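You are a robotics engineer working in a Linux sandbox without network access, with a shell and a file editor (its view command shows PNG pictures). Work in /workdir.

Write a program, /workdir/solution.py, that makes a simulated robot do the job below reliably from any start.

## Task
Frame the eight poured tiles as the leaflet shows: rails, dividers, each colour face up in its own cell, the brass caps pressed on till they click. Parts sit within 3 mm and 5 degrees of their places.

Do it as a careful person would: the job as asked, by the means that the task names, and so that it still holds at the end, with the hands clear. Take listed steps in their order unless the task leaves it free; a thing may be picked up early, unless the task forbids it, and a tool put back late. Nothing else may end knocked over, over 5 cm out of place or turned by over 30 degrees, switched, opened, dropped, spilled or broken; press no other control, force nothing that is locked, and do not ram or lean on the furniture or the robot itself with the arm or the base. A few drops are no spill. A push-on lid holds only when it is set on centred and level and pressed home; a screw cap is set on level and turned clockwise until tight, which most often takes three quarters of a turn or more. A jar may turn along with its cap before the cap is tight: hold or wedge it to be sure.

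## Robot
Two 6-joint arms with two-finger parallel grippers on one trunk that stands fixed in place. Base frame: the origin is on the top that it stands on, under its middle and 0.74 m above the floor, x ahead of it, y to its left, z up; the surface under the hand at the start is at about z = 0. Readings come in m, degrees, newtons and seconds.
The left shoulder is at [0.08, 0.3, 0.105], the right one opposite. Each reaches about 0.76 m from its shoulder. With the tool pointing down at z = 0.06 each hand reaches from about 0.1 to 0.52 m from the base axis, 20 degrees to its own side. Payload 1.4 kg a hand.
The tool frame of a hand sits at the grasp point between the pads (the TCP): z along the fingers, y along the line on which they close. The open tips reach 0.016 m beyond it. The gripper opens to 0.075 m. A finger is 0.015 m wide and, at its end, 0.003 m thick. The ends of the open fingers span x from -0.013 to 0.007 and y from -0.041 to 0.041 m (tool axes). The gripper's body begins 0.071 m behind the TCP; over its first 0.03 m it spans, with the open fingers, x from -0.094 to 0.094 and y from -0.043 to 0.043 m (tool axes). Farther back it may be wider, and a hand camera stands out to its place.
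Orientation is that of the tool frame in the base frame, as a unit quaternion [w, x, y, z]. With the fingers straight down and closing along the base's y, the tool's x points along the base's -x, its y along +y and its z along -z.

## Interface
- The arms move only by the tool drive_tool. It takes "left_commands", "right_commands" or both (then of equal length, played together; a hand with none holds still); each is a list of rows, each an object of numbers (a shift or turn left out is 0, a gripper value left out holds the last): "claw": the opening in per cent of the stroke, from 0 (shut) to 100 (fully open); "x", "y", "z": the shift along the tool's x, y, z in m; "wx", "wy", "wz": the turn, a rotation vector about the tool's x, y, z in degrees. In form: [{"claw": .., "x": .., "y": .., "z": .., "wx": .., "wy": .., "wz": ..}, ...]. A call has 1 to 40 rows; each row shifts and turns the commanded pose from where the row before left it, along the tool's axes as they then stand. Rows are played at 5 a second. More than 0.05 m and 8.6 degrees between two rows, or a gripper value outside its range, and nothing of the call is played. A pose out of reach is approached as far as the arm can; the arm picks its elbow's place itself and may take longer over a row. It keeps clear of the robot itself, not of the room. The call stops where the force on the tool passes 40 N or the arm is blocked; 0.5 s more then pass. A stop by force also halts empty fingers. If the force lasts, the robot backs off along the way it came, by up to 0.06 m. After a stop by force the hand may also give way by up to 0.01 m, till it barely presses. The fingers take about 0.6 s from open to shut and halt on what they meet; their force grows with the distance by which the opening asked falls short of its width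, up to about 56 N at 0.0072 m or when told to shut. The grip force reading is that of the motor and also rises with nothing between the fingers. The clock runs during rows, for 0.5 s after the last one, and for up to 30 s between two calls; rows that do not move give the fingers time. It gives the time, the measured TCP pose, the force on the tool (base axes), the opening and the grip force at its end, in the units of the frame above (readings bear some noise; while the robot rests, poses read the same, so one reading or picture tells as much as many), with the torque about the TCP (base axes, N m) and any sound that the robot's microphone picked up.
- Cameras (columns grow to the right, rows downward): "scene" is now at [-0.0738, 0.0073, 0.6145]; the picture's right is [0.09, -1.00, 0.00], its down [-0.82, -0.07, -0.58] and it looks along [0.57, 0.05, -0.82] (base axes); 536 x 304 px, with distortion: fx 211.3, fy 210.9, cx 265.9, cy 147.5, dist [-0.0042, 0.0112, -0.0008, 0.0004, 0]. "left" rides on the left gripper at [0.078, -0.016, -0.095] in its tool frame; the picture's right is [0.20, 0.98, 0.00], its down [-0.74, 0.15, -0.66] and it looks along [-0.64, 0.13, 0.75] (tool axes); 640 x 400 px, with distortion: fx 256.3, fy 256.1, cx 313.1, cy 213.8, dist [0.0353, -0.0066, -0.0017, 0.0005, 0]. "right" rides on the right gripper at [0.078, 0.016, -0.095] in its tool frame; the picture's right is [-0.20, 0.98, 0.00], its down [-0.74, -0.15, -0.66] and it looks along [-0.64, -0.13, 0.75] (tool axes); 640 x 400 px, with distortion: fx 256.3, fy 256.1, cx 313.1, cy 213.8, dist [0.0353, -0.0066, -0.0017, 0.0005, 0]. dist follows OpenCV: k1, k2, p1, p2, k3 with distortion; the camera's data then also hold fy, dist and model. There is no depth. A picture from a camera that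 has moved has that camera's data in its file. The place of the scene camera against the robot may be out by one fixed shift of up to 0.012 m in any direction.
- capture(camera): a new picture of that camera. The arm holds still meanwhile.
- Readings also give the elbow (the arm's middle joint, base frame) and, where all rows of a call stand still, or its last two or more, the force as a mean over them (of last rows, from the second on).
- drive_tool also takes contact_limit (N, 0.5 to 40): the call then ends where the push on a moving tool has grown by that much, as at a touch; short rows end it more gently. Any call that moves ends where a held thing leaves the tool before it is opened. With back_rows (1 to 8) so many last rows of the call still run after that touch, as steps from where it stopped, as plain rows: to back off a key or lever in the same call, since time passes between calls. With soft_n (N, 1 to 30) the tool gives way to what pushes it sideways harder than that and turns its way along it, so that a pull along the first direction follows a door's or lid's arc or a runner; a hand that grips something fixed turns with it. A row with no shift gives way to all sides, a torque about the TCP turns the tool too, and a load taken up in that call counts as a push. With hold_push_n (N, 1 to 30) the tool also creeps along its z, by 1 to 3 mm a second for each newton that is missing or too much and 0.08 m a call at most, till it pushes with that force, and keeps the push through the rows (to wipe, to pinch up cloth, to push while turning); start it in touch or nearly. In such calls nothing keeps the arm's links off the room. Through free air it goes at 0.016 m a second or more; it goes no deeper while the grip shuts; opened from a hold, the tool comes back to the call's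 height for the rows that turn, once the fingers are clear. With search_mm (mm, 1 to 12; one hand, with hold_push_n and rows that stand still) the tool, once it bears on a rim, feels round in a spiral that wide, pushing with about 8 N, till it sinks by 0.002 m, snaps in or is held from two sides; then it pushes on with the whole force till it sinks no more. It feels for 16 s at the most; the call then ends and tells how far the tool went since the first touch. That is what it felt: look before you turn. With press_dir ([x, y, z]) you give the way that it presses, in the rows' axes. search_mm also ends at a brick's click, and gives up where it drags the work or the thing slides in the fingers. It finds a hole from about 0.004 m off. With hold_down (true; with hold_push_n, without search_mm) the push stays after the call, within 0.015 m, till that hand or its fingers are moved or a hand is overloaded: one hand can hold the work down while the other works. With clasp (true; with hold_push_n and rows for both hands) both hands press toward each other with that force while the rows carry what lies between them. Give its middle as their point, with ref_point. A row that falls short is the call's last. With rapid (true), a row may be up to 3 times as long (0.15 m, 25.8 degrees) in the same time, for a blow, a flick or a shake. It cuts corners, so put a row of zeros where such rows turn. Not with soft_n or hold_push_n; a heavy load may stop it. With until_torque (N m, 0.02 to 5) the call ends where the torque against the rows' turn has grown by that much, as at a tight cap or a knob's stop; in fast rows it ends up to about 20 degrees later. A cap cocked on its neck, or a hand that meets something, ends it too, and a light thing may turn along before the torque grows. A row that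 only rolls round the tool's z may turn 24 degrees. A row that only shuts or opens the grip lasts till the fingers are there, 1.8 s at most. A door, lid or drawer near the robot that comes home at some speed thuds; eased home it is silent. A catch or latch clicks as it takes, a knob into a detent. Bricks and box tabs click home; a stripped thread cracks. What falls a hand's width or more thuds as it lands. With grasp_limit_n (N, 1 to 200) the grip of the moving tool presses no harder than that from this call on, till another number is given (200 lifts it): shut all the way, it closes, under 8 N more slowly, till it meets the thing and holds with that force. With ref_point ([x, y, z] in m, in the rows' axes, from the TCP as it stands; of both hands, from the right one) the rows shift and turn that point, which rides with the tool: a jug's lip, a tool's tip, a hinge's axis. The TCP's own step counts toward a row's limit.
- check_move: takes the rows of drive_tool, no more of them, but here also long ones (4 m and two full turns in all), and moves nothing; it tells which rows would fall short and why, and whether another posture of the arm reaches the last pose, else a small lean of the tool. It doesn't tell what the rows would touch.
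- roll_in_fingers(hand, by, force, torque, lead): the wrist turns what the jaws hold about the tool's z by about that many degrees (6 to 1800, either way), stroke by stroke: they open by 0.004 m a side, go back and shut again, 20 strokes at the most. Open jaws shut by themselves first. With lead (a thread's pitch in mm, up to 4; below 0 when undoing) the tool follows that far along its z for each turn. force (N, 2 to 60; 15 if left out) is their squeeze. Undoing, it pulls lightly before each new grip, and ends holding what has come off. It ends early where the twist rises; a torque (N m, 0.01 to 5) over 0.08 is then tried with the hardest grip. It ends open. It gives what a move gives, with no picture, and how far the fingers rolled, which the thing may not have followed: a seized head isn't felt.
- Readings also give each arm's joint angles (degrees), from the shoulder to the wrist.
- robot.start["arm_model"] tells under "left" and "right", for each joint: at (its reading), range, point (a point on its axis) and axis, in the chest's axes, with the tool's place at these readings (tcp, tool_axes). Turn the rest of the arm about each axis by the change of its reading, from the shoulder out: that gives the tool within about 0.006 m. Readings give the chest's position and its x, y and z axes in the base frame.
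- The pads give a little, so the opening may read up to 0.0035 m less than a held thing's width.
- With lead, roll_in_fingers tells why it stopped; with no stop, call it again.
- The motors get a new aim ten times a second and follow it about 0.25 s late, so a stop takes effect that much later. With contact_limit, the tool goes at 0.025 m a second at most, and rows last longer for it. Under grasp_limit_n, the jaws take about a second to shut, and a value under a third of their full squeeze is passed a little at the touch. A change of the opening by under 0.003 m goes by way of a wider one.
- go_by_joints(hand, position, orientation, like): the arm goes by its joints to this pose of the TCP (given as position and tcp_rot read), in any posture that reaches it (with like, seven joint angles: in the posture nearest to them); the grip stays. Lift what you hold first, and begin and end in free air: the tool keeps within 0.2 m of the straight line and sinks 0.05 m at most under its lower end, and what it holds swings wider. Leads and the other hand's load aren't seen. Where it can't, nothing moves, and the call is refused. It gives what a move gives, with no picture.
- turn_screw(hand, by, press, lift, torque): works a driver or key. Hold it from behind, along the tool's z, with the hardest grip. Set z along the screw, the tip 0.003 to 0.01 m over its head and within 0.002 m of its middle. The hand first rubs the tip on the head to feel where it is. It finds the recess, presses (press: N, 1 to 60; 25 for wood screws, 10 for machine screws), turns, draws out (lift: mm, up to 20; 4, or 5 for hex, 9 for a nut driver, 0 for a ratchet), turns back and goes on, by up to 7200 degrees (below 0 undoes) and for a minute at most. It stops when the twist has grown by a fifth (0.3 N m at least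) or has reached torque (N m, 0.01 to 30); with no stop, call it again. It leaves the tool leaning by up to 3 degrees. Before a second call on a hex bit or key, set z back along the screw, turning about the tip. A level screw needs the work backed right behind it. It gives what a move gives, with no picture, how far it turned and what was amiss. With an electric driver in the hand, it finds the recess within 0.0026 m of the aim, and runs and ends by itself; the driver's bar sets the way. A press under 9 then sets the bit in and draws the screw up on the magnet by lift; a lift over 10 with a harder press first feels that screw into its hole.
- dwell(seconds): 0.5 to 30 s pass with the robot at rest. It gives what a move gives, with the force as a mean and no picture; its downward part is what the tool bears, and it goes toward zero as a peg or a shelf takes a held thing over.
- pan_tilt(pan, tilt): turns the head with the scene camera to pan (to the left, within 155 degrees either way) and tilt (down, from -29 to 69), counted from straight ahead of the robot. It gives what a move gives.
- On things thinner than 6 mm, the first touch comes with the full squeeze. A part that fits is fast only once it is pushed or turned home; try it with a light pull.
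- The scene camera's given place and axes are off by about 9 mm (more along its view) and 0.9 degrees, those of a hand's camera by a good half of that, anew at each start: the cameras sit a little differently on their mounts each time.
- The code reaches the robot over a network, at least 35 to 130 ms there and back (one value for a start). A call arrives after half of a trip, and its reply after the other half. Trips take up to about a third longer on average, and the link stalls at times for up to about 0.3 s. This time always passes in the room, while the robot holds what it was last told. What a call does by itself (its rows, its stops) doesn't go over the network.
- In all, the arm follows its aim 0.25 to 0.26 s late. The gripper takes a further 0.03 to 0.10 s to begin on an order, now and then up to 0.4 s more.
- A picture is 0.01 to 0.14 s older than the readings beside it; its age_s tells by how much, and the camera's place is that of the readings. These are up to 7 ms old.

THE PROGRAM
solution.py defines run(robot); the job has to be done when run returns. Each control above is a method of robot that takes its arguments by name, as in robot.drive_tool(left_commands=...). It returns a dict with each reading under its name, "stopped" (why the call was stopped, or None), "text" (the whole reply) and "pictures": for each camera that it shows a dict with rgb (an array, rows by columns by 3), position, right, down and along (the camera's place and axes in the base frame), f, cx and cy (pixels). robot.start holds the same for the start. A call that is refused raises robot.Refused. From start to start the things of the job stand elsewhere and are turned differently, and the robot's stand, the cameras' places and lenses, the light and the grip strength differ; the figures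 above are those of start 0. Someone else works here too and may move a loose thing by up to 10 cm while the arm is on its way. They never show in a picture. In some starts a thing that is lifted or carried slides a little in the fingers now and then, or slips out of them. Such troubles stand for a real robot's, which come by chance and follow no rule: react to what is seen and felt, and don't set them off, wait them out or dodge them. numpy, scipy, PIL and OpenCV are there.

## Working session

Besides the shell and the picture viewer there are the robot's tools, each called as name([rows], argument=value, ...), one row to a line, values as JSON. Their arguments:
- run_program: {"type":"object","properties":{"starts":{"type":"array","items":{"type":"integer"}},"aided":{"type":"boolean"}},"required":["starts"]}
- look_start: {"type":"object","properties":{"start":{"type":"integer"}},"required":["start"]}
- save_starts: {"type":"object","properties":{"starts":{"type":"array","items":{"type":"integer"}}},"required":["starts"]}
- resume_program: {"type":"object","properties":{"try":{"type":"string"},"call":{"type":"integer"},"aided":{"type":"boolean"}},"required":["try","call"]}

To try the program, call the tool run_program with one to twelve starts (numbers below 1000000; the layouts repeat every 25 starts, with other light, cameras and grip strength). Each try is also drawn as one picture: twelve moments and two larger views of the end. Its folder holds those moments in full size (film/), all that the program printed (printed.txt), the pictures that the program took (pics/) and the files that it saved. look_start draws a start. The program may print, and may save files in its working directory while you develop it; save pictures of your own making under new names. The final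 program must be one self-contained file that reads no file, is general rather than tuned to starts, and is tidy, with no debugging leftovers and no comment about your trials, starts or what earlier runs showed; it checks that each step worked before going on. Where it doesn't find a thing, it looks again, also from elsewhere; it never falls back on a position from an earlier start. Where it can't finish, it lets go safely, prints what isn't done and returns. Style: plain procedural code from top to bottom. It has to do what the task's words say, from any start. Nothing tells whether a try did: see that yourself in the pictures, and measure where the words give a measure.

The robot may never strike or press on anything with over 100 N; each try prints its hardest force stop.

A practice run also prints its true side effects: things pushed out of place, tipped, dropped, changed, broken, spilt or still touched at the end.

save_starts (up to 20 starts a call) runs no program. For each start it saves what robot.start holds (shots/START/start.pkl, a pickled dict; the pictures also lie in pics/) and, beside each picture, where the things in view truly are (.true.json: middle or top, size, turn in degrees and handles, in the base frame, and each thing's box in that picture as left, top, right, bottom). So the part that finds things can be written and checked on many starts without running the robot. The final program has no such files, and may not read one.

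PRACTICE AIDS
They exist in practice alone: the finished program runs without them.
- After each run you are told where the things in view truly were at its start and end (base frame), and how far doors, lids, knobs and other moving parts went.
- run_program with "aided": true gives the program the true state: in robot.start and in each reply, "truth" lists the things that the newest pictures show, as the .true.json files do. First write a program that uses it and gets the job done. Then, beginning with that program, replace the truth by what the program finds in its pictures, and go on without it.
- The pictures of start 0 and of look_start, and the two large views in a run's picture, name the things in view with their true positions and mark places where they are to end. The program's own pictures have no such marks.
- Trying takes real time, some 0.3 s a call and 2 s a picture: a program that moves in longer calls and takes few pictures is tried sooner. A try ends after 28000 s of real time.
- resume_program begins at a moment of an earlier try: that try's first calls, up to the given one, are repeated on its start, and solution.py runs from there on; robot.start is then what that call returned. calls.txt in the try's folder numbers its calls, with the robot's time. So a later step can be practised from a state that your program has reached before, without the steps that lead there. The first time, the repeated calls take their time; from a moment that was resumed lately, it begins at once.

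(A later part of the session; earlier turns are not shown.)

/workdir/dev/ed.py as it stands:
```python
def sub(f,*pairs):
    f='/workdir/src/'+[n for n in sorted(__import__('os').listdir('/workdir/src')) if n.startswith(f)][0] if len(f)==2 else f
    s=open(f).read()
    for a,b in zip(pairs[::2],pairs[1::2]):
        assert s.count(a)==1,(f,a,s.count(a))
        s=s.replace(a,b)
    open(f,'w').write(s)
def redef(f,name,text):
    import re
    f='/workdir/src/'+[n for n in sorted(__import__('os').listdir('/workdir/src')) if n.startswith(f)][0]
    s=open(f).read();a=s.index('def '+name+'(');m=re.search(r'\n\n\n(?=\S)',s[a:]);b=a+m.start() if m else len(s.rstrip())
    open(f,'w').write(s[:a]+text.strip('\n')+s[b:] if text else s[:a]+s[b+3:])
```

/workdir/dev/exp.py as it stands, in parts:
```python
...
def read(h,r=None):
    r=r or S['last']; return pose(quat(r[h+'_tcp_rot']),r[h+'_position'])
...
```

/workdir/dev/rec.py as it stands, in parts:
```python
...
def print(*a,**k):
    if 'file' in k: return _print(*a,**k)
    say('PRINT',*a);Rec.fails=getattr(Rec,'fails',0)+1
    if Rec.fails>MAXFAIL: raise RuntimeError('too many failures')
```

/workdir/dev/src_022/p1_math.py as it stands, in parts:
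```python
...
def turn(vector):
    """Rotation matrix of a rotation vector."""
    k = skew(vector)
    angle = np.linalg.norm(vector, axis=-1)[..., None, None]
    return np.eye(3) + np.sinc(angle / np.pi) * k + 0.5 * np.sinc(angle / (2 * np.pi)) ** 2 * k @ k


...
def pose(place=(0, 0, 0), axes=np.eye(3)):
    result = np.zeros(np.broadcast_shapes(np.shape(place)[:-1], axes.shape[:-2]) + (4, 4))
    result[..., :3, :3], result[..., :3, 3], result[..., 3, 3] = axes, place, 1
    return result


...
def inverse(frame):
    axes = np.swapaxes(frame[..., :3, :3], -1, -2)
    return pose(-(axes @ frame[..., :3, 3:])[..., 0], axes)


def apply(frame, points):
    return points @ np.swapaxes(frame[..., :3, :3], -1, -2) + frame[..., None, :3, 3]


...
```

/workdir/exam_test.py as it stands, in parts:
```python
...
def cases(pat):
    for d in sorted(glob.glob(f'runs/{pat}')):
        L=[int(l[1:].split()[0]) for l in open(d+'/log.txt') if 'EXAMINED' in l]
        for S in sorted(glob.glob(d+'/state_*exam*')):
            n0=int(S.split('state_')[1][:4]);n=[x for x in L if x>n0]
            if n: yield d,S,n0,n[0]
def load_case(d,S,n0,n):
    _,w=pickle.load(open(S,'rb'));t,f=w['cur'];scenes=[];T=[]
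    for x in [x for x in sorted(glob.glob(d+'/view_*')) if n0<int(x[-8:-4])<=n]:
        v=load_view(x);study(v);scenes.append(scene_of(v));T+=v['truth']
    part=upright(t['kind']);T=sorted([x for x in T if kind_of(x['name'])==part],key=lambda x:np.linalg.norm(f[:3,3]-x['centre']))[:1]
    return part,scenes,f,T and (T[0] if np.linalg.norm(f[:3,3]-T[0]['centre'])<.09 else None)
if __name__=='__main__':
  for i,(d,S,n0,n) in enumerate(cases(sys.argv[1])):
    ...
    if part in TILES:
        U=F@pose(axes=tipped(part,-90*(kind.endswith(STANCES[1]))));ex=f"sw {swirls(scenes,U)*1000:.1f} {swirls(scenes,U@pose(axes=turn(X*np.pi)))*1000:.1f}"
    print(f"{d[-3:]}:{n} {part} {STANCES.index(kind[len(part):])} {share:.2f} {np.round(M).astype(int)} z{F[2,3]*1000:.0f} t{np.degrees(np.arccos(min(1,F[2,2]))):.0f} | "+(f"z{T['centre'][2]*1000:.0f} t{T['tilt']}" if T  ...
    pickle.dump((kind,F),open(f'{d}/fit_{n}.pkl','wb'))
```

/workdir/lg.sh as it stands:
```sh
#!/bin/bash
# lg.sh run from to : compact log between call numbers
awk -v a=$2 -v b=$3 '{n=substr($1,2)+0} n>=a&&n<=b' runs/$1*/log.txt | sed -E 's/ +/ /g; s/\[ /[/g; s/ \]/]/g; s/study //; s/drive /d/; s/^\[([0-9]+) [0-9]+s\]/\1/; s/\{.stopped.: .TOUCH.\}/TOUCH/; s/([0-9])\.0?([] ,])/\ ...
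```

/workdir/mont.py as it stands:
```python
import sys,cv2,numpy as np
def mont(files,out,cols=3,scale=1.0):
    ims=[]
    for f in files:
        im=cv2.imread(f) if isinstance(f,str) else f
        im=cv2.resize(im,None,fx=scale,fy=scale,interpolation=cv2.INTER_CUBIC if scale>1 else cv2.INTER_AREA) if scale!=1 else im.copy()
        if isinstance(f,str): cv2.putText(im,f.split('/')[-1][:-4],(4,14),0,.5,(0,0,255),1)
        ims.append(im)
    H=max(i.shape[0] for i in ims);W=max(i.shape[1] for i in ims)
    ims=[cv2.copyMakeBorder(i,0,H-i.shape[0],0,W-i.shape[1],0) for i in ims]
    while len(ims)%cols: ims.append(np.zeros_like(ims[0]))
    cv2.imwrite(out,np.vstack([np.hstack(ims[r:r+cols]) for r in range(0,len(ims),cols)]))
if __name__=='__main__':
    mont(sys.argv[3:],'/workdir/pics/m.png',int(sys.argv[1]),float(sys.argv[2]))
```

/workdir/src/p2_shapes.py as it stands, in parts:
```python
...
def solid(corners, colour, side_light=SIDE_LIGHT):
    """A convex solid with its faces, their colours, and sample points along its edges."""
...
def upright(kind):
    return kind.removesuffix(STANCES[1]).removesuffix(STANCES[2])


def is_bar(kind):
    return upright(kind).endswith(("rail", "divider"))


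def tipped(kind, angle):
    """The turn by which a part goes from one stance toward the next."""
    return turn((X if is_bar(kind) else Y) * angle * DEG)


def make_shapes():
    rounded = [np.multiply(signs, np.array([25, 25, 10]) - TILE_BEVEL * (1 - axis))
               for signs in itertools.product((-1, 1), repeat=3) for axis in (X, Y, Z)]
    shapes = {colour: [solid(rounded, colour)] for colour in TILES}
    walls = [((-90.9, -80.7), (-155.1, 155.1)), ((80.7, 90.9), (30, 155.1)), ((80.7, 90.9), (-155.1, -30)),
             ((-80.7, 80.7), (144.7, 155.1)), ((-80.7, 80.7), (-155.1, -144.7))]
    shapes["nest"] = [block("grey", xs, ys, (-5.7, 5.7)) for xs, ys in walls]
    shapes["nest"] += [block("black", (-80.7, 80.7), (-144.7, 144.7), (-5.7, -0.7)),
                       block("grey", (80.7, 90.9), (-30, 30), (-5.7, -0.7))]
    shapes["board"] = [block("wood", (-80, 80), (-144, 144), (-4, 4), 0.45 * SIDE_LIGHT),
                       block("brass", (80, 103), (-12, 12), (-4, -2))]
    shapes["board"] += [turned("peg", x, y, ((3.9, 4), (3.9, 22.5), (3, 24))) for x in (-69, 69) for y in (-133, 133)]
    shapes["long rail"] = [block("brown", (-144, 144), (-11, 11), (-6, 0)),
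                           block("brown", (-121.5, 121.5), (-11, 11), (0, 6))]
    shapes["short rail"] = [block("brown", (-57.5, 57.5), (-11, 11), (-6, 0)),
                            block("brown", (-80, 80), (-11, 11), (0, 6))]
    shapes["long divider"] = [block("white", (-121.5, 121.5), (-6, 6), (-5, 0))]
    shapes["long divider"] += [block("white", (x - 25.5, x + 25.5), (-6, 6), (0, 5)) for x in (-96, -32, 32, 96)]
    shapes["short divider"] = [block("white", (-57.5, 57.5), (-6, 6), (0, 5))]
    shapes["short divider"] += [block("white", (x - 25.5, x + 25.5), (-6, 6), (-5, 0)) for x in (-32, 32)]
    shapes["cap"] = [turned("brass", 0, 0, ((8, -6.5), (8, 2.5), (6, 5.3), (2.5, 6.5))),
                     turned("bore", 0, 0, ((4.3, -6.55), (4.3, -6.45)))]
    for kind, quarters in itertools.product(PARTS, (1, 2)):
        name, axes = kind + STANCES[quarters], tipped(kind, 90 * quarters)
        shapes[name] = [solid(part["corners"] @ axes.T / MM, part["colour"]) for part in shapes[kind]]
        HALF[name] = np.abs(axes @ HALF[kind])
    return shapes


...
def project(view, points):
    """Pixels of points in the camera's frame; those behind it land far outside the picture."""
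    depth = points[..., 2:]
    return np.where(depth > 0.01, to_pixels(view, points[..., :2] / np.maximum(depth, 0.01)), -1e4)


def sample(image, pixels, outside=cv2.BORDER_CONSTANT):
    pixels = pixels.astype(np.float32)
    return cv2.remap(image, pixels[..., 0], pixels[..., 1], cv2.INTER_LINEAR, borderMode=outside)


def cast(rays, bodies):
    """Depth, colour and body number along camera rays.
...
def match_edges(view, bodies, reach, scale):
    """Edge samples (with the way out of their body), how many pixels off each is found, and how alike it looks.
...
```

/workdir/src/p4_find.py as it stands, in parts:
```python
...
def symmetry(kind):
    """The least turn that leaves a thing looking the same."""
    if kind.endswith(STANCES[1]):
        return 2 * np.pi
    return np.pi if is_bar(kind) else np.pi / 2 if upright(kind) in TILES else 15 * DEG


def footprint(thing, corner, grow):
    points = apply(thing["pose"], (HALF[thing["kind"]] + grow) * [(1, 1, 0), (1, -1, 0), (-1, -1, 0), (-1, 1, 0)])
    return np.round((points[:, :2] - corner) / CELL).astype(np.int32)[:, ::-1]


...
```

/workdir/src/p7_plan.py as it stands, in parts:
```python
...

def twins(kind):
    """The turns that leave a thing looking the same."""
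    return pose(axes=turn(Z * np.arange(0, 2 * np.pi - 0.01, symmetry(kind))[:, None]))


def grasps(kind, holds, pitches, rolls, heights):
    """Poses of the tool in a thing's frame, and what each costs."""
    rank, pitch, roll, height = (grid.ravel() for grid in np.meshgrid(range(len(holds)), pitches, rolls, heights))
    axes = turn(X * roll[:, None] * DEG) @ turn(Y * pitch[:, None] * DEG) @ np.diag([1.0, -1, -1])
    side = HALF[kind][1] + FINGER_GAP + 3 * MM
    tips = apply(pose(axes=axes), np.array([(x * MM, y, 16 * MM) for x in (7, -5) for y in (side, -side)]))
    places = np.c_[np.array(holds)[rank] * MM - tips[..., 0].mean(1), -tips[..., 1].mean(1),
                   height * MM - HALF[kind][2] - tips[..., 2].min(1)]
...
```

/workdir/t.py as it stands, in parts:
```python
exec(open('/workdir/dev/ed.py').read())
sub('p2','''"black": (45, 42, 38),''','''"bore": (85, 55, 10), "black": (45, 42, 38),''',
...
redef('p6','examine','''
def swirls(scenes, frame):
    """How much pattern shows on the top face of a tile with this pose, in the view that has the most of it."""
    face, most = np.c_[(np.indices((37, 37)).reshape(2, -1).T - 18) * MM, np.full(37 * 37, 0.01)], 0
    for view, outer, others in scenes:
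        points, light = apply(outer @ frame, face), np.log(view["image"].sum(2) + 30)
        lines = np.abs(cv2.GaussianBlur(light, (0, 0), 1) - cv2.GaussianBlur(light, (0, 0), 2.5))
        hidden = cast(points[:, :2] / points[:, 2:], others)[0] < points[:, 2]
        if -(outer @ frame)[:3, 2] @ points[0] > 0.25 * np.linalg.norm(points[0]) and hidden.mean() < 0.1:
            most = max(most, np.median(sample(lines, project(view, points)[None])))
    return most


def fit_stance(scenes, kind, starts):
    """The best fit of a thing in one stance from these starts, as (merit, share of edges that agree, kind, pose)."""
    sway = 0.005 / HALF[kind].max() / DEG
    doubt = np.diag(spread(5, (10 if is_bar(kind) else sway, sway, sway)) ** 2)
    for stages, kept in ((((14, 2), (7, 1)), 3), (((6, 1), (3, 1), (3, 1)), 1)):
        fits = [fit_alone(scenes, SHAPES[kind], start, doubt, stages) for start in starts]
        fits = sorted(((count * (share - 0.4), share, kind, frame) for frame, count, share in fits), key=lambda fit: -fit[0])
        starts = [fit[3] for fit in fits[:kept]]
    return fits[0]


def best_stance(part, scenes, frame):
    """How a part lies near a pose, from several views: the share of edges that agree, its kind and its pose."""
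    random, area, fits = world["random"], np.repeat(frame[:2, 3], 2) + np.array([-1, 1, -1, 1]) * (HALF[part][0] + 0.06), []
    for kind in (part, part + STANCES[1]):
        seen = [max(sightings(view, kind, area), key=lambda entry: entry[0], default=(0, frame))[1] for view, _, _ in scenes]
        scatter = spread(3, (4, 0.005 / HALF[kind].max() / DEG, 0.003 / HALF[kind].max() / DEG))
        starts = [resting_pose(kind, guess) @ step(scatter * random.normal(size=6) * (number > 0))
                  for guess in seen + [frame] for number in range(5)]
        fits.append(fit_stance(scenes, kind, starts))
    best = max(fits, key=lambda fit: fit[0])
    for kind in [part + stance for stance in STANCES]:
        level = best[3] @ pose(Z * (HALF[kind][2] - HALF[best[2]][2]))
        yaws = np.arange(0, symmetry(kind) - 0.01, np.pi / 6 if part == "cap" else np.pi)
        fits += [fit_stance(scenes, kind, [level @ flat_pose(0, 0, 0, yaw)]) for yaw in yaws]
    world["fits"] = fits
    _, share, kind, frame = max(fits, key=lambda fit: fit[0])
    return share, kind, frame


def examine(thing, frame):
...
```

```bash
cd /workdir; cat exam_show.py; cat dev/dv.py | head -80; python3 - <<'E'
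import pickle,numpy as np
s=pickle.load(open('shots/0/start.pkl','rb'));print(s['arm_model']['left']['range'])
E
for r in 019 022; do grep -H -E "PRINT" runs/${r}_*/log.txt | cut -c6-150; done
```

```text
exec(open('dev/dv.py').read())
# exam_show.py size run:call ... : crops of the views of an examine call, raw
R=int(sys.argv[1]);ims=[]
for a in sys.argv[2:]:
    run,n=a.split(':');d=glob.glob(f'runs/{run}*')[0] if len(run)>3 else sorted(glob.glob(f'runs/*start{run}'))[-1];n=int(n)
    S=[x for x in sorted(glob.glob(d+'/state_*exam*')) if int(x.split('state_')[1][:4])<n][-1];n0,w=pickle.load(open(S,'rb'));f=w['cur'][1]
    V=[x for x in sorted(glob.glob(d+'/view_*')) if n0<int(x[-8:-4])<=n]
    for x in (V*3)[:3]:
        v=load_view(x);study(v);u=project(v,apply(inverse(camera_pose(v)),f[None,:3,3]))[0]
        im=cv2.getRectSubPix(np.clip(v['image'],0,255).astype(np.uint8)[...,::-1].copy(),(2*R,2*R),tuple(map(float,u)));im=cv2.resize(im,(210,210),interpolation=cv2.INTER_CUBIC);cv2.putText(im,a,(2,12),0,.45,(255,0,0));ims.append(im)
mont(ims,'pics/m.png',6,1)
import pickle,sys,time,glob,os
for f in sorted(glob.glob('/workdir/src/p*.py')): exec(compile(open(f).read(),f,'exec'))
sys.path.insert(0,'/workdir')
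from mont import mont
np.set_printoptions(precision=2,suppress=True,linewidth=220)
class Fake:
    def __init__(s,start): s.start=start
def kind_of(n): return {'corner cap':'cap','long frame rail':'long rail','short frame rail':'short rail'}.get(n,n.split()[0] if 'poured tile' in n else n)
def draw(view,sc=2,pts=True):
    im=cv2.resize(view['rgb'][...,::-1],None,fx=sc,fy=sc,interpolation=cv2.INTER_CUBIC);B=bodies_in(view)
    S,off,q=match_edges(view,B,3,1)
    for u,g in zip(project(view,S[:,:3]),(q>.45)&(np.abs(off)<1.2)): cv2.circle(im,tuple(np.round(((u+.5)*sc-.5)*8).astype(int)),8 if sc>1 else 6,(0,200,0) if g else (255,0,255),-1,cv2.LINE_AA,3)
    return im
def ortho(view,z=.008,res=.002,img=None,x=(-.02,.74),y=(.85,-.65)):
    xs,ys=np.meshgrid(np.arange(x[1],x[0],-res),np.arange(y[0],y[1],-res),indexing='ij')
    P=np.stack([xs,ys,xs*0+z],-1);return sample(view['image'] if img is None else img,project(view,apply(inverse(camera_pose(view)),P)))
def use_truth(truths,sh=.5,an=.5):
    for t in {tuple(t['centre']):t for L in truths for t in L}.values():
        th=[a for a in world['things'] if a['kind']==kind_of(t['name']) and a['state']=='lost']
        if th: lay(th[0],flat_pose(*t['centre'],t['yaw']*DEG),sh,an);th[0]['t']=t
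def labels(v):
    chance_of(v,'table');C=dict(COLOURS,table=(200,200,200),other=(0,0,0),white=(255,255,255),grey=(0,255,255),cream=(255,255,0),brass=(255,0,255))
    return (sum(c[...,None]*np.array(C[k]) for k,c in v['chances'].items() if k in C)*(.5+.5*v['clear'][...,None])).astype(np.uint8)[...,::-1]
def desc(p):
    if not np.isfinite(p['cost']): return 'NONE'
    g=p['grasp'];z=g[:3,2];x=g[:3,0];y=g[:3,1]
    return f"{p['hand'][0]}{'R' if 'spot' in p else ''} c{p['cost']:.1f} p{np.degrees(np.arcsin(-x[2])):.0f}"+(f" r{np.degrees(np.arcsin(y[2])):.0f}" if abs(y[2])>.01 else '')
def mapimg():
    im=np.dstack([(np.clip(world['room']*2000+128,0,255)).astype(np.uint8)]*3);im[world['room']<0,2]=200
    for a in standing(): cv2.polylines(im,[footprint(a,MAP_CORNER,0)],True,(255,0,0))
    y=int((world['nest']['pose'][1,3]+1.2)/CELL);return im[50:500,y-320:y+320][::-1,::-1].copy()
def why(t,hand,rough=False,lift=.012):
    k=t['kind'];tools,costs=grasps(k,rough);F=(t['pose']@twins(k)@tools[:,None]).reshape(-1,4,4)
    j,room=solve(world[hand],np.stack([F,shifted(F,Z*lift)]));c=clearances(hand,j[0],hand_balls(2*(HALF[k][1]+FINGER_GAP)),obstacles(t))
    room=room.min(0)/DEG;ok=room>1.5
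    print(k,hand,t['pose'][:2,3]*1000,'ik ok',ok.sum(),'best room',room.max().round(1),*([f'near {c[1][ok].max()*1000:.1f} around {c[2][ok].max()*1000:.1f}'] if ok.any() else []))
import json
def load_pic(f):
    j=json.load(open(f[:-4]+'.json'));j['rgb']=cv2.imread(f)[...,::-1].copy();return j
def freefit(view,bodies,n=1,firm=spread(8,3),stages=((10,2),(6,1),(4,1),(3,1),(3,1)),w=2):
    # the first n bodies move together (step in the camera's frame)
    off=np.zeros(6);Fm=np.diag(firm**-2.);c=pose(bodies[0][1][:3,3])
    for reach,scale in stages:
        M=c@step(off)@inverse(c);B=[(s,M@f,u) for s,f,u in bodies[:n]]+[(s,f,None) for s,f,u in bodies[n:]]
        S,m,q=match_edges(view,B,reach,scale);sl=edge_slopes(view,S,c);ch=np.zeros(6)
        for width in np.geomspace(reach,w,6):
            W=sl.T*edge_weights(q,m-sl@ch,width,scale);ch=np.linalg.solve(W@sl+Fm,W@m-Fm@off)
        off=off+ch
    return c@step(off)@inverse(c),S,m-sl@ch,q,B

def load_view(f):
    v,w=pickle.load(open(f,'rb'));world.update(w)
    for h in HANDS: world[h].setdefault('awkward',[])
    d=os.path.dirname(f);n=int(f[-8:-4]);S=sorted(glob.glob(d+'/state_*'));S=[x for x in S if int(x.split('state_')[1][:4])<=n][-1:] or S[:1]
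    world['long divider']=world['things'][10];w=pickle.load(open(S[0],'rb'))[1];world.update(bare=w['bare'],room=w['room'],reply=w['reply'])
    v['image']=evenly_lit(v);return v
[[-148.0, 173.0], [-88.0, 118.0], [0.0, 0.0], [2.0, 175.0], [-88.0, 88.0], [2.0, 178.0], [-118.0, 118.0]]
019_start100/log.txt:[31 81s] PRINT Trying again: the long rail is not where it was
019_start100/log.txt:[396 664s] PRINT Trying again: the short divider does not sit right
019_start100/log.txt:[460 764s] PRINT Trying again: the short divider does not go in
019_start100/log.txt:[542 904s] PRINT Trying again: the short divider does not sit right
019_start100/log.txt:[594 991s] PRINT Trying again: the short divider does not sit right
019_start100/log.txt:[665 1118s] PRINT Trying again: the short divider does not go in
019_start100/log.txt:[748 1261s] PRINT Trying again: the short divider does not go in
019_start100/log.txt:[826 1392s] PRINT Trying again: the short divider does not go in
019_start100/log.txt:[918 1557s] PRINT Trying again: the short divider does not go in
019_start102/log.txt:[119 190s] PRINT Trying again: the fingers did not get down around the short rail
019_start102/log.txt:[127 198s] PRINT Trying again: the fingers did not get down around the short rail
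019_start102/log.txt:[136 207s] PRINT Trying again: the fingers did not get down around the short rail
019_start102/log.txt:[145 217s] PRINT Trying again: the fingers did not get down around the short rail
019_start102/log.txt:[154 226s] PRINT Trying again: the fingers did not get down around the short rail
019_start102/log.txt:[624 866s] PRINT Trying again: the red does not sit right
019_start102/log.txt:[647 901s] PRINT Trying again: the red does not sit right
019_start102/log.txt:[669 935s] PRINT Trying again: the red does not sit right
019_start103/log.txt:[82 156s] PRINT Trying again: the short rail is not where it was
019_start103/log.txt:[169 332s] PRINT Trying again: the fingers did not get down around the cap
019_start103/log.txt:[254 477s] PRINT Trying again: there is no way to take the cap
019_start103/log.txt:[265 504s] PRINT Trying again: there is no way to take the cap
019_start103/log.txt:[276 535s] PRINT Trying again: there is no way to take the cap
019_start103/log.txt:[290 603s] PRINT Trying again: there is no way to take the cap
019_start103/log.txt:[302 644s] PRINT Trying again: there is no way to take the cap
019_start103/log.txt:[318 728s] PRINT Trying again: there is no way to take the cap
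019_start103/log.txt:[332 779s] PRINT Trying again: there is no way to take the cap
019_start104/log.txt:[546 794s] PRINT Trying again: the fingers did not get down around the pink
019_start104/log.txt:[556 819s] PRINT Trying again: the fingers did not get down around the pink
019_start104/log.txt:[565 830s] PRINT Trying again: the fingers did not get down around the pink
019_start104/log.txt:[573 837s] PRINT Trying again: the fingers did not get down around the pink
019_start104/log.txt:[583 859s] PRINT Trying again: the fingers did not get down around the pink
019_start104/log.txt:[678 1016s] PRINT Trying again: the red does not go in
019_start105/log.txt:[63 129s] PRINT Trying again: the long rail slipped out
019_start105/log.txt:[64 130s] PRINT Trying again: the left arm stopped: stopped in row 2 (left hand): the held thing left the tool; the commande
019_start105/log.txt:[454 732s] PRINT Trying again: there is no way to take the cream
019_start105/log.txt:[467 775s] PRINT Trying again: there is no way to take the cream
019_start105/log.txt:[480 829s] PRINT Trying again: there is no way to take the cream
019_start105/log.txt:[494 896s] PRINT Trying again: there is no way to take the cream
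019_start105/log.txt:[507 949s] PRINT Trying again: there is no way to take the cream
019_start105/log.txt:[522 1028s] PRINT Trying again: there is no way to take the cream
019_start105/log.txt:[532 1041s] PRINT Trying again: there is no way to take the cream
019_start106/log.txt:[353 554s] PRINT Trying again: the fingers did not get down around the short divider
019_start106/log.txt:[356 558s] PRINT Trying again: no clear way for the right arm
019_start106/log.txt:[360 564s] PRINT Trying again: the right arm did not get to its place
019_start106/log.txt:[414 643s] PRINT Trying again: the teal slipped out
019_start106/log.txt:[415 644s] PRINT Trying again: the left arm stopped: stopped in row 2 (left hand): the held thing left the tool; the command
019_start106/log.txt:[464 722s] PRINT Trying again: the left arm can't reach that far
019_start106/log.txt:[525 805s] PRINT Trying again: the fingers did not get down around the green
022_start103/log.txt:[81 165s] PRINT Trying again: the long rail slipped out
022_start103/log.txt:[87 189s] PRINT Trying again: there is no way to take the long rail
022_start103/log.txt:[87 189s] PRINT Trying again: there is no way to take the long rail
022_start103/log.txt:[91 206s] PRINT Trying again: there is no way to take the long rail
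022_start103/log.txt:[93 213s] PRINT Trying again: there is no way to take the long rail
022_start103/log.txt:[94 223s] PRINT Trying again: the right arm stopped: stopped in row 7 (right hand): the force on the tool passed its limit a
022_start103/log.txt:[100 235s] PRINT Trying again: there is no way to take the long rail
022_start103/log.txt:[100 235s] PRINT Trying again: there is no way to take the long rail
022_start105/log.txt:[202 350s] PRINT Trying again: the right arm stopped: stopped in row 22 (right hand): the held thing left the tool; the comm
022_start105/log.txt:[341 547s] PRINT Trying again: the right arm stopped: stopped in row 1 (right hand): the held thing left the tool; the comma
022_start105/log.txt:[473 747s] PRINT Trying again: the cream is not seen in the fingers
022_start107/log.txt:[41 95s] PRINT Trying again: the long rail slipped out
022_start107/log.txt:[279 518s] PRINT Trying again: the short rail does not go in
022_start107/log.txt:[401 726s] PRINT Trying again: the short rail does not go in
022_start107/log.txt:[539 966s] PRINT Trying again: the short rail does not go in
022_start107/log.txt:[667 1192s] PRINT Trying again: the short rail does not go in
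022_start107/log.txt:[780 1374s] PRINT Trying again: the short rail does not go in
022_start107/log.txt:[992 1724s] PRINT Trying again: the short rail does not go in
022_start107/log.txt:[1116 1924s] PRINT Trying again: the short rail does not go in
022_start107/log.txt:[1243 2141s] PRINT Trying again: the short rail does not go in
022_start108/log.txt:[201 382s] PRINT Trying again: the cap is not under the fingers
022_start108/log.txt:[291 563s] PRINT Trying again: there is no way to take the cap
022_start108/log.txt:[302 624s] PRINT Trying again: there is no way to take the cap
022_start108/log.txt:[311 659s] PRINT Trying again: there is no way to take the cap
022_start108/log.txt:[320 699s] PRINT Trying again: there is no way to take the cap
022_start108/log.txt:[329 735s] PRINT Trying again: there is no way to take the cap
022_start108/log.txt:[338 774s] PRINT Trying again: there is no way to take the cap
022_start108/log.txt:[348 823s] PRINT Trying again: there is no way to take the cap
022_start108/log.txt:[359 882s] PRINT Trying again: there is no way to take the cap
022_start109/log.txt:[616 971s] PRINT Trying again: the fingers did not get down around the blue
```

```bash
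cd /workdir; for d in runs/023_*; do echo $d; grep -E "PART|DROP|EXAMINED|TIP|PRINT|plan " $d/log.txt | grep -A12 "PART cap" | sed -E 's/ +/ /g' | awk '/PART/{p=($0~/cap/)} p' | cut -c1-190; done
```

```text
runs/023_start111
[186 402s] === PART cap
[186 402s] plan cap [ 409. -439.] r c0.0 p10 
[198 426s] DROP cap 70
[208 444s] EXAMINED True cap on its side [ 368. -226. 22.] tilt 61 from [ 375. -228.] []
[208 444s] plan cap on its side [ 368. -226.] rR c1.1 p-30 [ 379. -240. 25.]
[217 463s] PRINT F the fingers missed the cap on its side
runs/023_start112
[115 309s] === PART cap
[115 309s] plan cap [ 562. -226.] r c0.4 p20 
[128 339s] DROP cap 85
[138 359s] EXAMINED True cap [ 151. -134. 8.] tilt 0 from [ 151. -133.] []
runs/023_start113
[80 191s] === PART cap
[80 191s] plan cap [ 359. -443.] r c0.0 p10 
[93 221s] DROP cap 70
[103 238s] EXAMINED True cap on its side [ 346. -150. 23.] tilt 53 from [ 352. -149.] []
[103 238s] plan cap on its side [ 346. -150.] rR c1.9 p48 [ 339. -157. 25.]
[114 256s] TIP
[129 287s] EXAMINED True cap [ 340. -158. 22.] tilt 3 from [ 346. -155.] []
[129 287s] plan cap [ 340. -158.] rR c2.7 p10 [ 132. -429. 7.]
runs/023_start114
[69 156s] === PART cap
[69 156s] plan cap [ 458. -344.] r c0.0 p10 
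[82 180s] DROP cap 70
[92 199s] EXAMINED True cap on its side [ 223. -133. 7.] tilt 27 from [ 222. -134.] []
[92 199s] plan cap on its side [ 223. -133.] NONE [ 84. -456. 15.]
[94 211s] plan cap on its side [ 223. -133.] NONE [ 189. -186. 15.]
[97 230s] plan cap on its side [ 223. -133.] NONE [177. 97. 15.]
[100 248s] plan cap on its side [ 223. -133.] NONE [199. 444. 15.]
[195 443s] === PART cap
[195 443s] plan cap [ 546. -413.] r c0.6 p25 
[207 464s] DROP cap 85
[219 494s] EXAMINED True cap on its side [ 322. -291. 8.] tilt 8 from [ 322. -292.] []
[219 494s] plan cap on its side [ 322. -291.] NONE [ 668. -306. 15.]
[223 521s] plan cap on its side [ 322. -291.] NONE [251. 155. 15.]
[225 528s] plan cap on its side [ 322. -291.] NONE [647. 365. 15.]
[228 545s] plan cap on its side [ 322. -291.] NONE [590. 448. 15.]
runs/023_start117
[176 408s] === PART cap
[176 408s] plan cap [408. 236.] l c0.0 p15 
[179 414s] PRINT F the cap is not where it was
runs/023_start120
[206 550s] === PART cap
[206 550s] plan cap [ 617. -282.] r c0.6 p25 
[219 582s] DROP cap 85
[229 598s] EXAMINED True cap [144. -39. 8.] tilt 1 from [146. -38.] []
```

```bash
cd /workdir; ./lg.sh 019_start105 56 66 150; echo; ./lg.sh 019_start106 406 416 150; echo; ./lg.sh 022_start103 72 82 150; echo; ./lg.sh 022_start107 33 42 150; echo; ./lg.sh 022_start105 192 212 150; echo;  ./lg.sh 022_start105 331 350 150; cat runs/022_start105/calls.txt | sed -n '200,204p'| cut -c1-300; ls runs/022_start105 | grep -v -E "^v|^state"
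```

```text
56 l 0.98 cam 2.4 
59 l 0.99 cam 0.1 
61 dl 3 11 12 F [-0.3, -0.3, 0.6] op 0.0328 
62 pinch [-68 0 31.9] op [0.0206, 0.0751]
63 PRINT Trying again: the long rail slipped out
64 dl 2 28.9 F [0.7, -1.4, 0.7] op 0.0001 {'stopped': 'stopped in row 2 (left hand): the held thing left the tool; the commanded pose is now the measu
64 PRINT Trying again: the left arm stopped: stopped in row 2 (left hand): the held thing left the tool; the commanded pose is now the measured one
65 === BRING long rail [-69 0]
65 SEARCH long rail [170.32 -72.05 39.06]

407 l 1.00 cam 1.1 
410 l 1.00 cam 0.8 
412 dl 2 8.6 12 F [0, 0.1, 0.1] op 0.0612 
413 pinch [2.4 -0.1 20.3] op [0.049, 0.0746]
414 PRINT Trying again: the teal slipped out
414 === BRING teal [32 96]
414 SEARCH teal [204.44 424.21 42.35]
415 dl 9 108.7 F [1, 0.3, 0.6] op 0 {'stopped': 'stopped in row 2 (left hand): the held thing left the tool; the commanded pose is now the measured on
415 PRINT Trying again: the left arm stopped: stopped in row 2 (left hand): the held thing left the tool; the commanded pose is now the measured one
415 === BRING teal [32 96]
415 SEARCH teal [204.44 424.21 42.35]

72 l 0.95 cam 2.1 
75 l 0.96 cam 0.9 
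77 dl 3 11.7 12 F [1.2, -0.5, 0.7] op 0.0334 
78 pinch [-67.4 2 32.5] op [0.0208, 0.0745]
80 l 0.90 cam 1 held 137:0.95:0.84 slid [-1.5 0.1 -0.1] 
81 PRINT Trying again: the long rail slipped out
82 === BRING long rail [-69 0]
82 SEARCH long rail [298.12 30.8 54.54]

34 r 0.96 cam 0.4 
36 dr 3 11.4 12 F [-0.6, -0.4, 0.7] op 0.0331 
37 dr 1 0.8 12 F [-1.4, -1.2, -0.1] op 0.0331 
38 pinch [-64.3 0.3 39.5] op [0.0749, 0.0211]
40 r 0.94 cam 1 held 155:0.99:0.98 slid [-0.8 -0.2 -0.2] 
41 PRINT Trying again: the long rail slipped out
42 === BRING long rail [69 0]
42 SEARCH long rail [437.54 69.12 52.64]

193 r 0.88 cam 1 
196 r 0.88 cam 0.2 
198 dr 3 11.6 12 F [0.7, -0.1, -0.1] op 0.0268 
199 pinch [0.5 0.5 15.1] op [0.075, 0.0147]
201 r 0.82 cam 0.3 held 7:1.00:0.89 slid [-0.3 -0.2 -0] 
202 dr 22 418.6 F [0.2, -0.2, -0.8] op 0.0002 {'stopped': 'stopped in row 22 (right hand): the held thing left the tool; the commanded pose is now the
202 PRINT Trying again: the right arm stopped: stopped in row 22 (right hand): the held thing left the tool; the commanded pose is now the measured on
203 === BRING cap [-69 133]
203 SEARCH cap [299.44 71.27 53.39]
206 l 0.92 cam 0.8 
206 l 0.92 cam 0 
206 plan cap [355 29] l c0.6 p15 
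209 l 0.98 cam 1.5 
212 l 0.98 cam 1 

332 r 1.00 cam 0.1 
335 r 0.85 cam 0.2 
337 dr 3 9.4 12 F [0, 0.6, 0.6] op 0.0227 
338 pinch [16.3 0.3 10.9] op [0.0748, 0.0109]
340 r 0.00 cam 0 held 101:0.02:0.17 slid [0 -0 0] ['short divider:101:0.02']
340 r 0.00 cam 0 held 120:0.86:0.60 slid [2.9 0.1 0.3] 
340 REFIT short divider 0.02 0.86 [7.1 2.1 9.6 -0.4 -9.6 1.9]
341 dr 18 243 F [1.3, -0.3, 1.1] op 0.0001 {'stopped': 'stopped in row 1 (right hand): the held thing left the tool; the commanded pose is now the mea
341 PRINT Trying again: the right arm stopped: stopped in row 1 (right hand): the held thing left the tool; the commanded pose is now the measured one
343 === BRING short divider [0 -64]
343 SEARCH short divider [374.61 -353.65 27.11]
345 r 0.98 cam 0.2 
345 r 0.97 cam 0.2 
345 plan short divider [376 -357] r c0.4 p20 
348 r 1.00 cam 0.3 
200 343.2 s drive_tool
201 343.2 s capture
202 349.7 s drive_tool
203 350.9 s drive_tool
204 358.5 s drive_tool
calls.txt
film
film.png
log.txt
pics
printed.txt
raw.pkl
solution.py
```

```bash
cd /workdir; export OPENBLAS_NUM_THREADS=1; python3 exam_show.py 30 111:208 112:138 113:103 113:129 114:92 114:219 120:229
```

```text
(no output)
```

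View /workdir/pics/m.png

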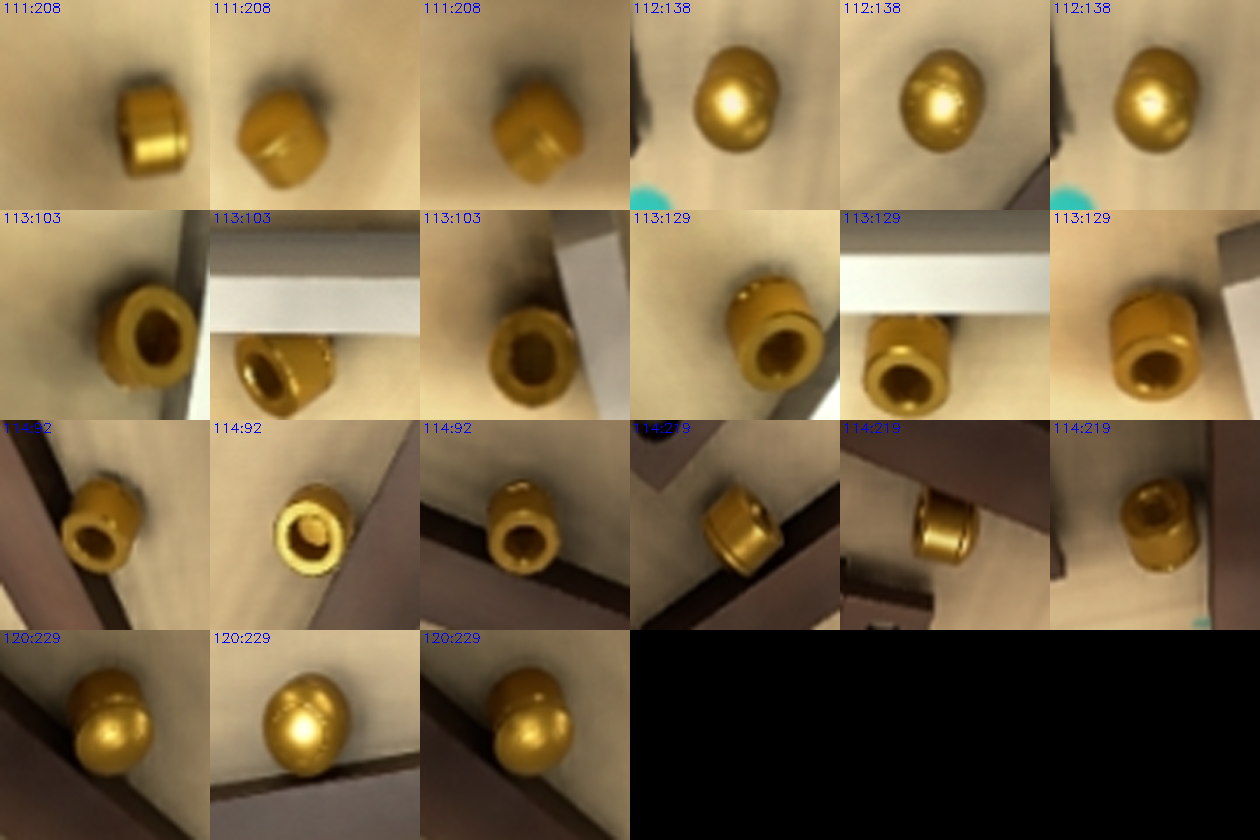

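```bash
cd /workdir; export OPENBLAS_NUM_THREADS=1; cat > /tmp/e.py <<'E'
exec(open('/workdir/dev/ed.py').read())
redef('p2','tipped','''def tipped(kind, angle):
    """The turn by which a part goes from one stance toward the next."""
    return turn((X if is_bar(kind) else Y) * angle * DEG)


def stance_turn(kind):
    """The pose of the upright part in the frame of a stance."""
    return pose(axes=tipped(kind, 90 * STANCES.index(kind.removeprefix(upright(kind)))))
''')
sub('p2','''    for kind, quarters in itertools.product(PARTS, (1, 2)):
        name, axes = kind + STANCES[quarters], tipped(kind, 90 * quarters)
        shapes[name] = [solid(part["corners"] @ axes.T / MM, part["colour"]) for part in shapes[kind]]
        HALF[name] = np.abs(axes @ HALF[kind])
''','''    for kind in [part + stance for part in PARTS for stance in STANCES[1:]]:
        shapes[kind] = [solid(apply(stance_turn(kind), part["corners"]) / MM, part["colour"])
                        for part in shapes[upright(kind)]]
        HALF[kind] = np.abs(stance_turn(kind)[:3, :3] @ HALF[upright(kind)])
''')
redef('p7','twins','')
sub('p4','''def footprint(''','''def twins(kind):
    """The turns that leave a thing looking the same."""
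    return pose(axes=turn(Z * np.arange(0, 2 * np.pi - 0.01, symmetry(kind))[:, None]))


def most_level(part, frame):
    """The stance in which a part with this pose is most level, and its pose in that stance."""
    ways = [(part + stance, way) for stance in STANCES for way in frame @ twins(part) @ inverse(stance_turn(part + stance))]
    return max(ways, key=lambda way: way[1][2, 2])


def footprint(''')
redef('p6','swirls','''def swirls(scenes, frame):
    """Above 0 if the top face of a tile with this pose is seen to bear a pattern, below 0 if it is seen to be plain."""
    face, amounts = np.c_[(np.indices((37, 37)).reshape(2, -1).T - 18) * MM, np.full(37 * 37, 0.01)], []
    for view, outer, others in scenes:
        points, light = apply(outer @ frame, face), np.log(view["image"].sum(2) + 30)
        lines = np.abs(cv2.GaussianBlur(light, (0, 0), 1) - cv2.GaussianBlur(light, (0, 0), 2.5))
        shown = cast(points[:, :2] / points[:, 2:], others)[0] > points[:, 2]
        if -(outer @ frame)[:3, 2] @ points[0] > 0.25 * np.linalg.norm(points[0]) and shown.mean() > 0.5:
            amounts.append(np.median(sample(lines, project(view, points[shown])[None])) - 0.005)
    return max(amounts, default=0)
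''')
sub('p6','''    return fits[0]


def best_stance''','''    return fits[0][:2] + most_level(upright(kind), fits[0][3] @ stance_turn(kind))


def best_stance''')
sub('p6','''    _, share, kind, frame = max(fits, key=lambda fit: fit[0])
    return share, kind, frame
''','''    _, share, kind, frame = max(fits, key=lambda fit: fit[0])
    faces = frame @ stance_turn(kind) @ pose(axes=turn(np.outer((0, np.pi), X)))
    return share, *most_level(part, max(faces[:1 + (part in TILES)], key=lambda face: swirls(scenes, face)))
''')
sub('/workdir/exam_test.py',"U=F@pose(axes=tipped(part,-90*(kind.endswith(STANCES[1]))))","U=F@stance_turn(kind)")
E
python3 /tmp/e.py && (python3 exam_test.py '023*' 2 0 > a.txt & python3 exam_test.py '023*' 2 1 > b.txt; wait; sort -t: -k1,1n -k2,2n a.txt b.txt)
```

```text
111:65 short rail 0 0.96 [215 116 166] z19 t0 | z19 t0 
111:109 gold 2 1.00 [170  -4 172] z23 t0 | z23 t180 sw 0.0 -3.2
111:137 gold 1 0.94 [-14 150 -33] z38 t0 | z38 t90 sw 11.2 2.8
111:169 gold 2 0.98 [181  -4 184] z23 t0 | z23 t180 sw 0.0 -3.2
111:208 cap 1 0.92 [16 31 28] z20 t7 | - 
111:241 long rail 0 1.00 [291  39 255] z7 t0 | z6 t0 
111:264 short divider 0 0.47 [20 15 -8] z5 t7 | z5 t0 
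111:270 short divider 1 0.83 [76 97 62] z5 t37 | z5 t0 
111:278 short divider 0 0.96 [203  95 200] z18 t0 | z18 t0 
112:51 pink 2 0.97 [152   9 152] z23 t1 | z23 t180 sw 0.0 -3.7
112:88 pink 1 0.98 [-12 160 -21] z39 t0 | z38 t90 sw 2.1 -5.0
112:138 cap 1 0.78 [31 39 28] z6 t19 | - 
112:161 cream 2 0.84 [140  -6 142] z10 t0 | z10 t180 sw 0.0 -3.5
112:193 cream 1 0.48 [ -2  19 -40] z35 t9 | - sw 0.0 -3.5
112:199 cream 1 0.45 [-12  14 -57] z36 t12 | - sw 0.1 0.0
112:211 cream 1 0.92 [-10  99 -11] z25 t1 | z25 t90 sw -2.3 -5.0
112:217 cream 2 0.58 [36  6 34] z9 t13 | - sw 0.0 -2.7
112:244 long divider 0 0.33 [-30 -45 -93] z0 t1 | - 
112:251 long divider 1 0.46 [-14  25 -20] z6 t11 | - 
112:259 long divider 0 0.96 [399 213 322] z18 t0 | z18 t0 
112:301 short rail 0 0.89 [253   0 249] z21 t44 | z19 t0 
112:342 gold 0 0.85 [150  21 145] z22 t5 | z22 t5 sw 15.4 0.0
113:50 short divider 1 0.91 [ 87 125  73] z19 t1 | z19 t90 
113:56 short divider 0 0.63 [73 38 62] z13 t15 | - 
113:80 green 2 0.83 [119   4 118] z10 t0 | z10 t180 sw 0.0 -3.2
113:103 cap 2 0.81 [18 24 48] z20 t38 | - 
113:129 cap 2 0.83 [23 22 45] z19 t1 | - 
113:168 cream 2 0.86 [154 -13 156] z30 t15 | z29 t164 sw 0.0 -1.8
113:197 cream 1 0.45 [-12  11 -48] z34 t5 | - sw 0.0 -0.7
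113:203 cream 1 0.39 [-23  -2 -44] z38 t21 | z38 t90 sw 0.0 -1.9
113:211 cream 1 0.87 [ -9 133 -16] z38 t1 | z38 t90 sw 1.3 0.0
113:221 cream 1 0.40 [ -1   1 -17] z39 t8 | - sw 11.9 -1.7
114:51 gold 0 0.97 [144 -19 148] z23 t0 | z23 t0 sw 18.7 0.0
114:92 cap 2 0.75 [13 15 31] z7 t3 | - 
114:125 long rail 0 0.99 [272  76 211] z19 t0 | z19 t0 
114:165 short divider 0 0.93 [156  37 141] z18 t1 | z18 t0 
114:219 cap 1 0.80 [15 30 16] z8 t8 | - 
117:54 cream 0 0.82 [135   1 137] z10 t0 | z10 t0 sw 11.2 0.0
117:77 long divider 0 0.97 [288 120 197] z18 t0 | z18 t0 
117:118 short rail 0 0.98 [252 187 200] z19 t0 | z19 t0 
117:159 gold 0 0.95 [179  48 173] z23 t1 | z23 t0 sw 17.3 0.0
117:203 long rail 0 0.99 [206 131 170] z6 t0 | z6 t0 
120:51 cream 2 0.88 [137  -5 135] z23 t1 | z23 t180 sw 0.0 -3.5
120:80 cream 2 0.51 [23 18 13] z15 t27 | z38 t90 sw 0.0 -0.0
120:113 long divider 0 0.47 [ 36 -17  29] z6 t1 | - 
120:120 long divider 1 0.11 [-143 -124 -138] z11 t7 | - 
120:128 long divider 0 0.92 [383 149 320] z18 t0 | z18 t0 
120:165 short rail 0 0.96 [224  85 163] z6 t0 | z6 t0 
120:190 gold 0 0.90 [138   4 129] z22 t1 | z23 t2 sw 16.5 0.0
120:229 cap 0 0.96 [27 27 17] z8 t6 | - 
120:252 long rail 2 0.94 [196 124 272] z19 t1 | z19 t180 
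120:280 long rail 1 0.80 [238 268 262] z6 t35 | z6 t180 
120:306 long rail 2 0.97 [203 124 215] z7 t1 | z6 t180 
120:333 long rail 0 0.97 [249  59 196] z6 t0 | - 
```

```bash
cd /workdir; export OPENBLAS_NUM_THREADS=1; cat > exam_show2.py <<'E'
exec(open('exam_test.py').read().split("if __name__")[0])
# exam_show2.py R run:call ... : the views of an examine call with the offline fit drawn
R=int(sys.argv[1]);ims=[]
for a in sys.argv[2:]:
    run,n=a.split(':');d=sorted(glob.glob(f'runs/*start{run}'))[-1] if len(run)==3 else glob.glob(f'runs/{run}*')[0]
    c=[c for c in cases(d[5:]) if c[3]==int(n)][0];part,scenes,f,T=load_case(*c);kind,F=pickle.load(open(f'{d}/fit_{n}.pkl','rb'))
    for v,outer,others in (scenes*3)[:3]:
        B=[(SHAPES[kind],outer@F,True)]+[(s,p,u and False) for s,p,u in others];S,off,q=match_edges(v,B,3,1)
        u0=project(v,apply(outer,F[None,:3,3]))[0];u0=np.clip(u0,(R,min(R,200)),(640-R,400-min(R,200)));sc=400/(2*R)
        im=cv2.resize(cv2.getRectSubPix(np.clip(v['image'],0,255).astype(np.uint8)[...,::-1].copy(),(2*R,2*R),tuple(map(float,u0))),(400,400),interpolation=cv2.INTER_CUBIC)
        for u,g in zip(project(v,S[:,:3]),(q>.45)&(np.abs(off)<2)): cv2.circle(im,tuple(np.round((u-u0)*sc+199.5).astype(int)),1,(0,200,0) if g else (255,0,255),-1)
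        cv2.putText(im,a+' '+kind,(2,12),0,.45,(255,0,0));ims.append(im)
mont(ims,'pics/m.png',3,1)
E
python3 exam_show2.py 150 111:270 112:301 120:280
```

```text
(no output)
```

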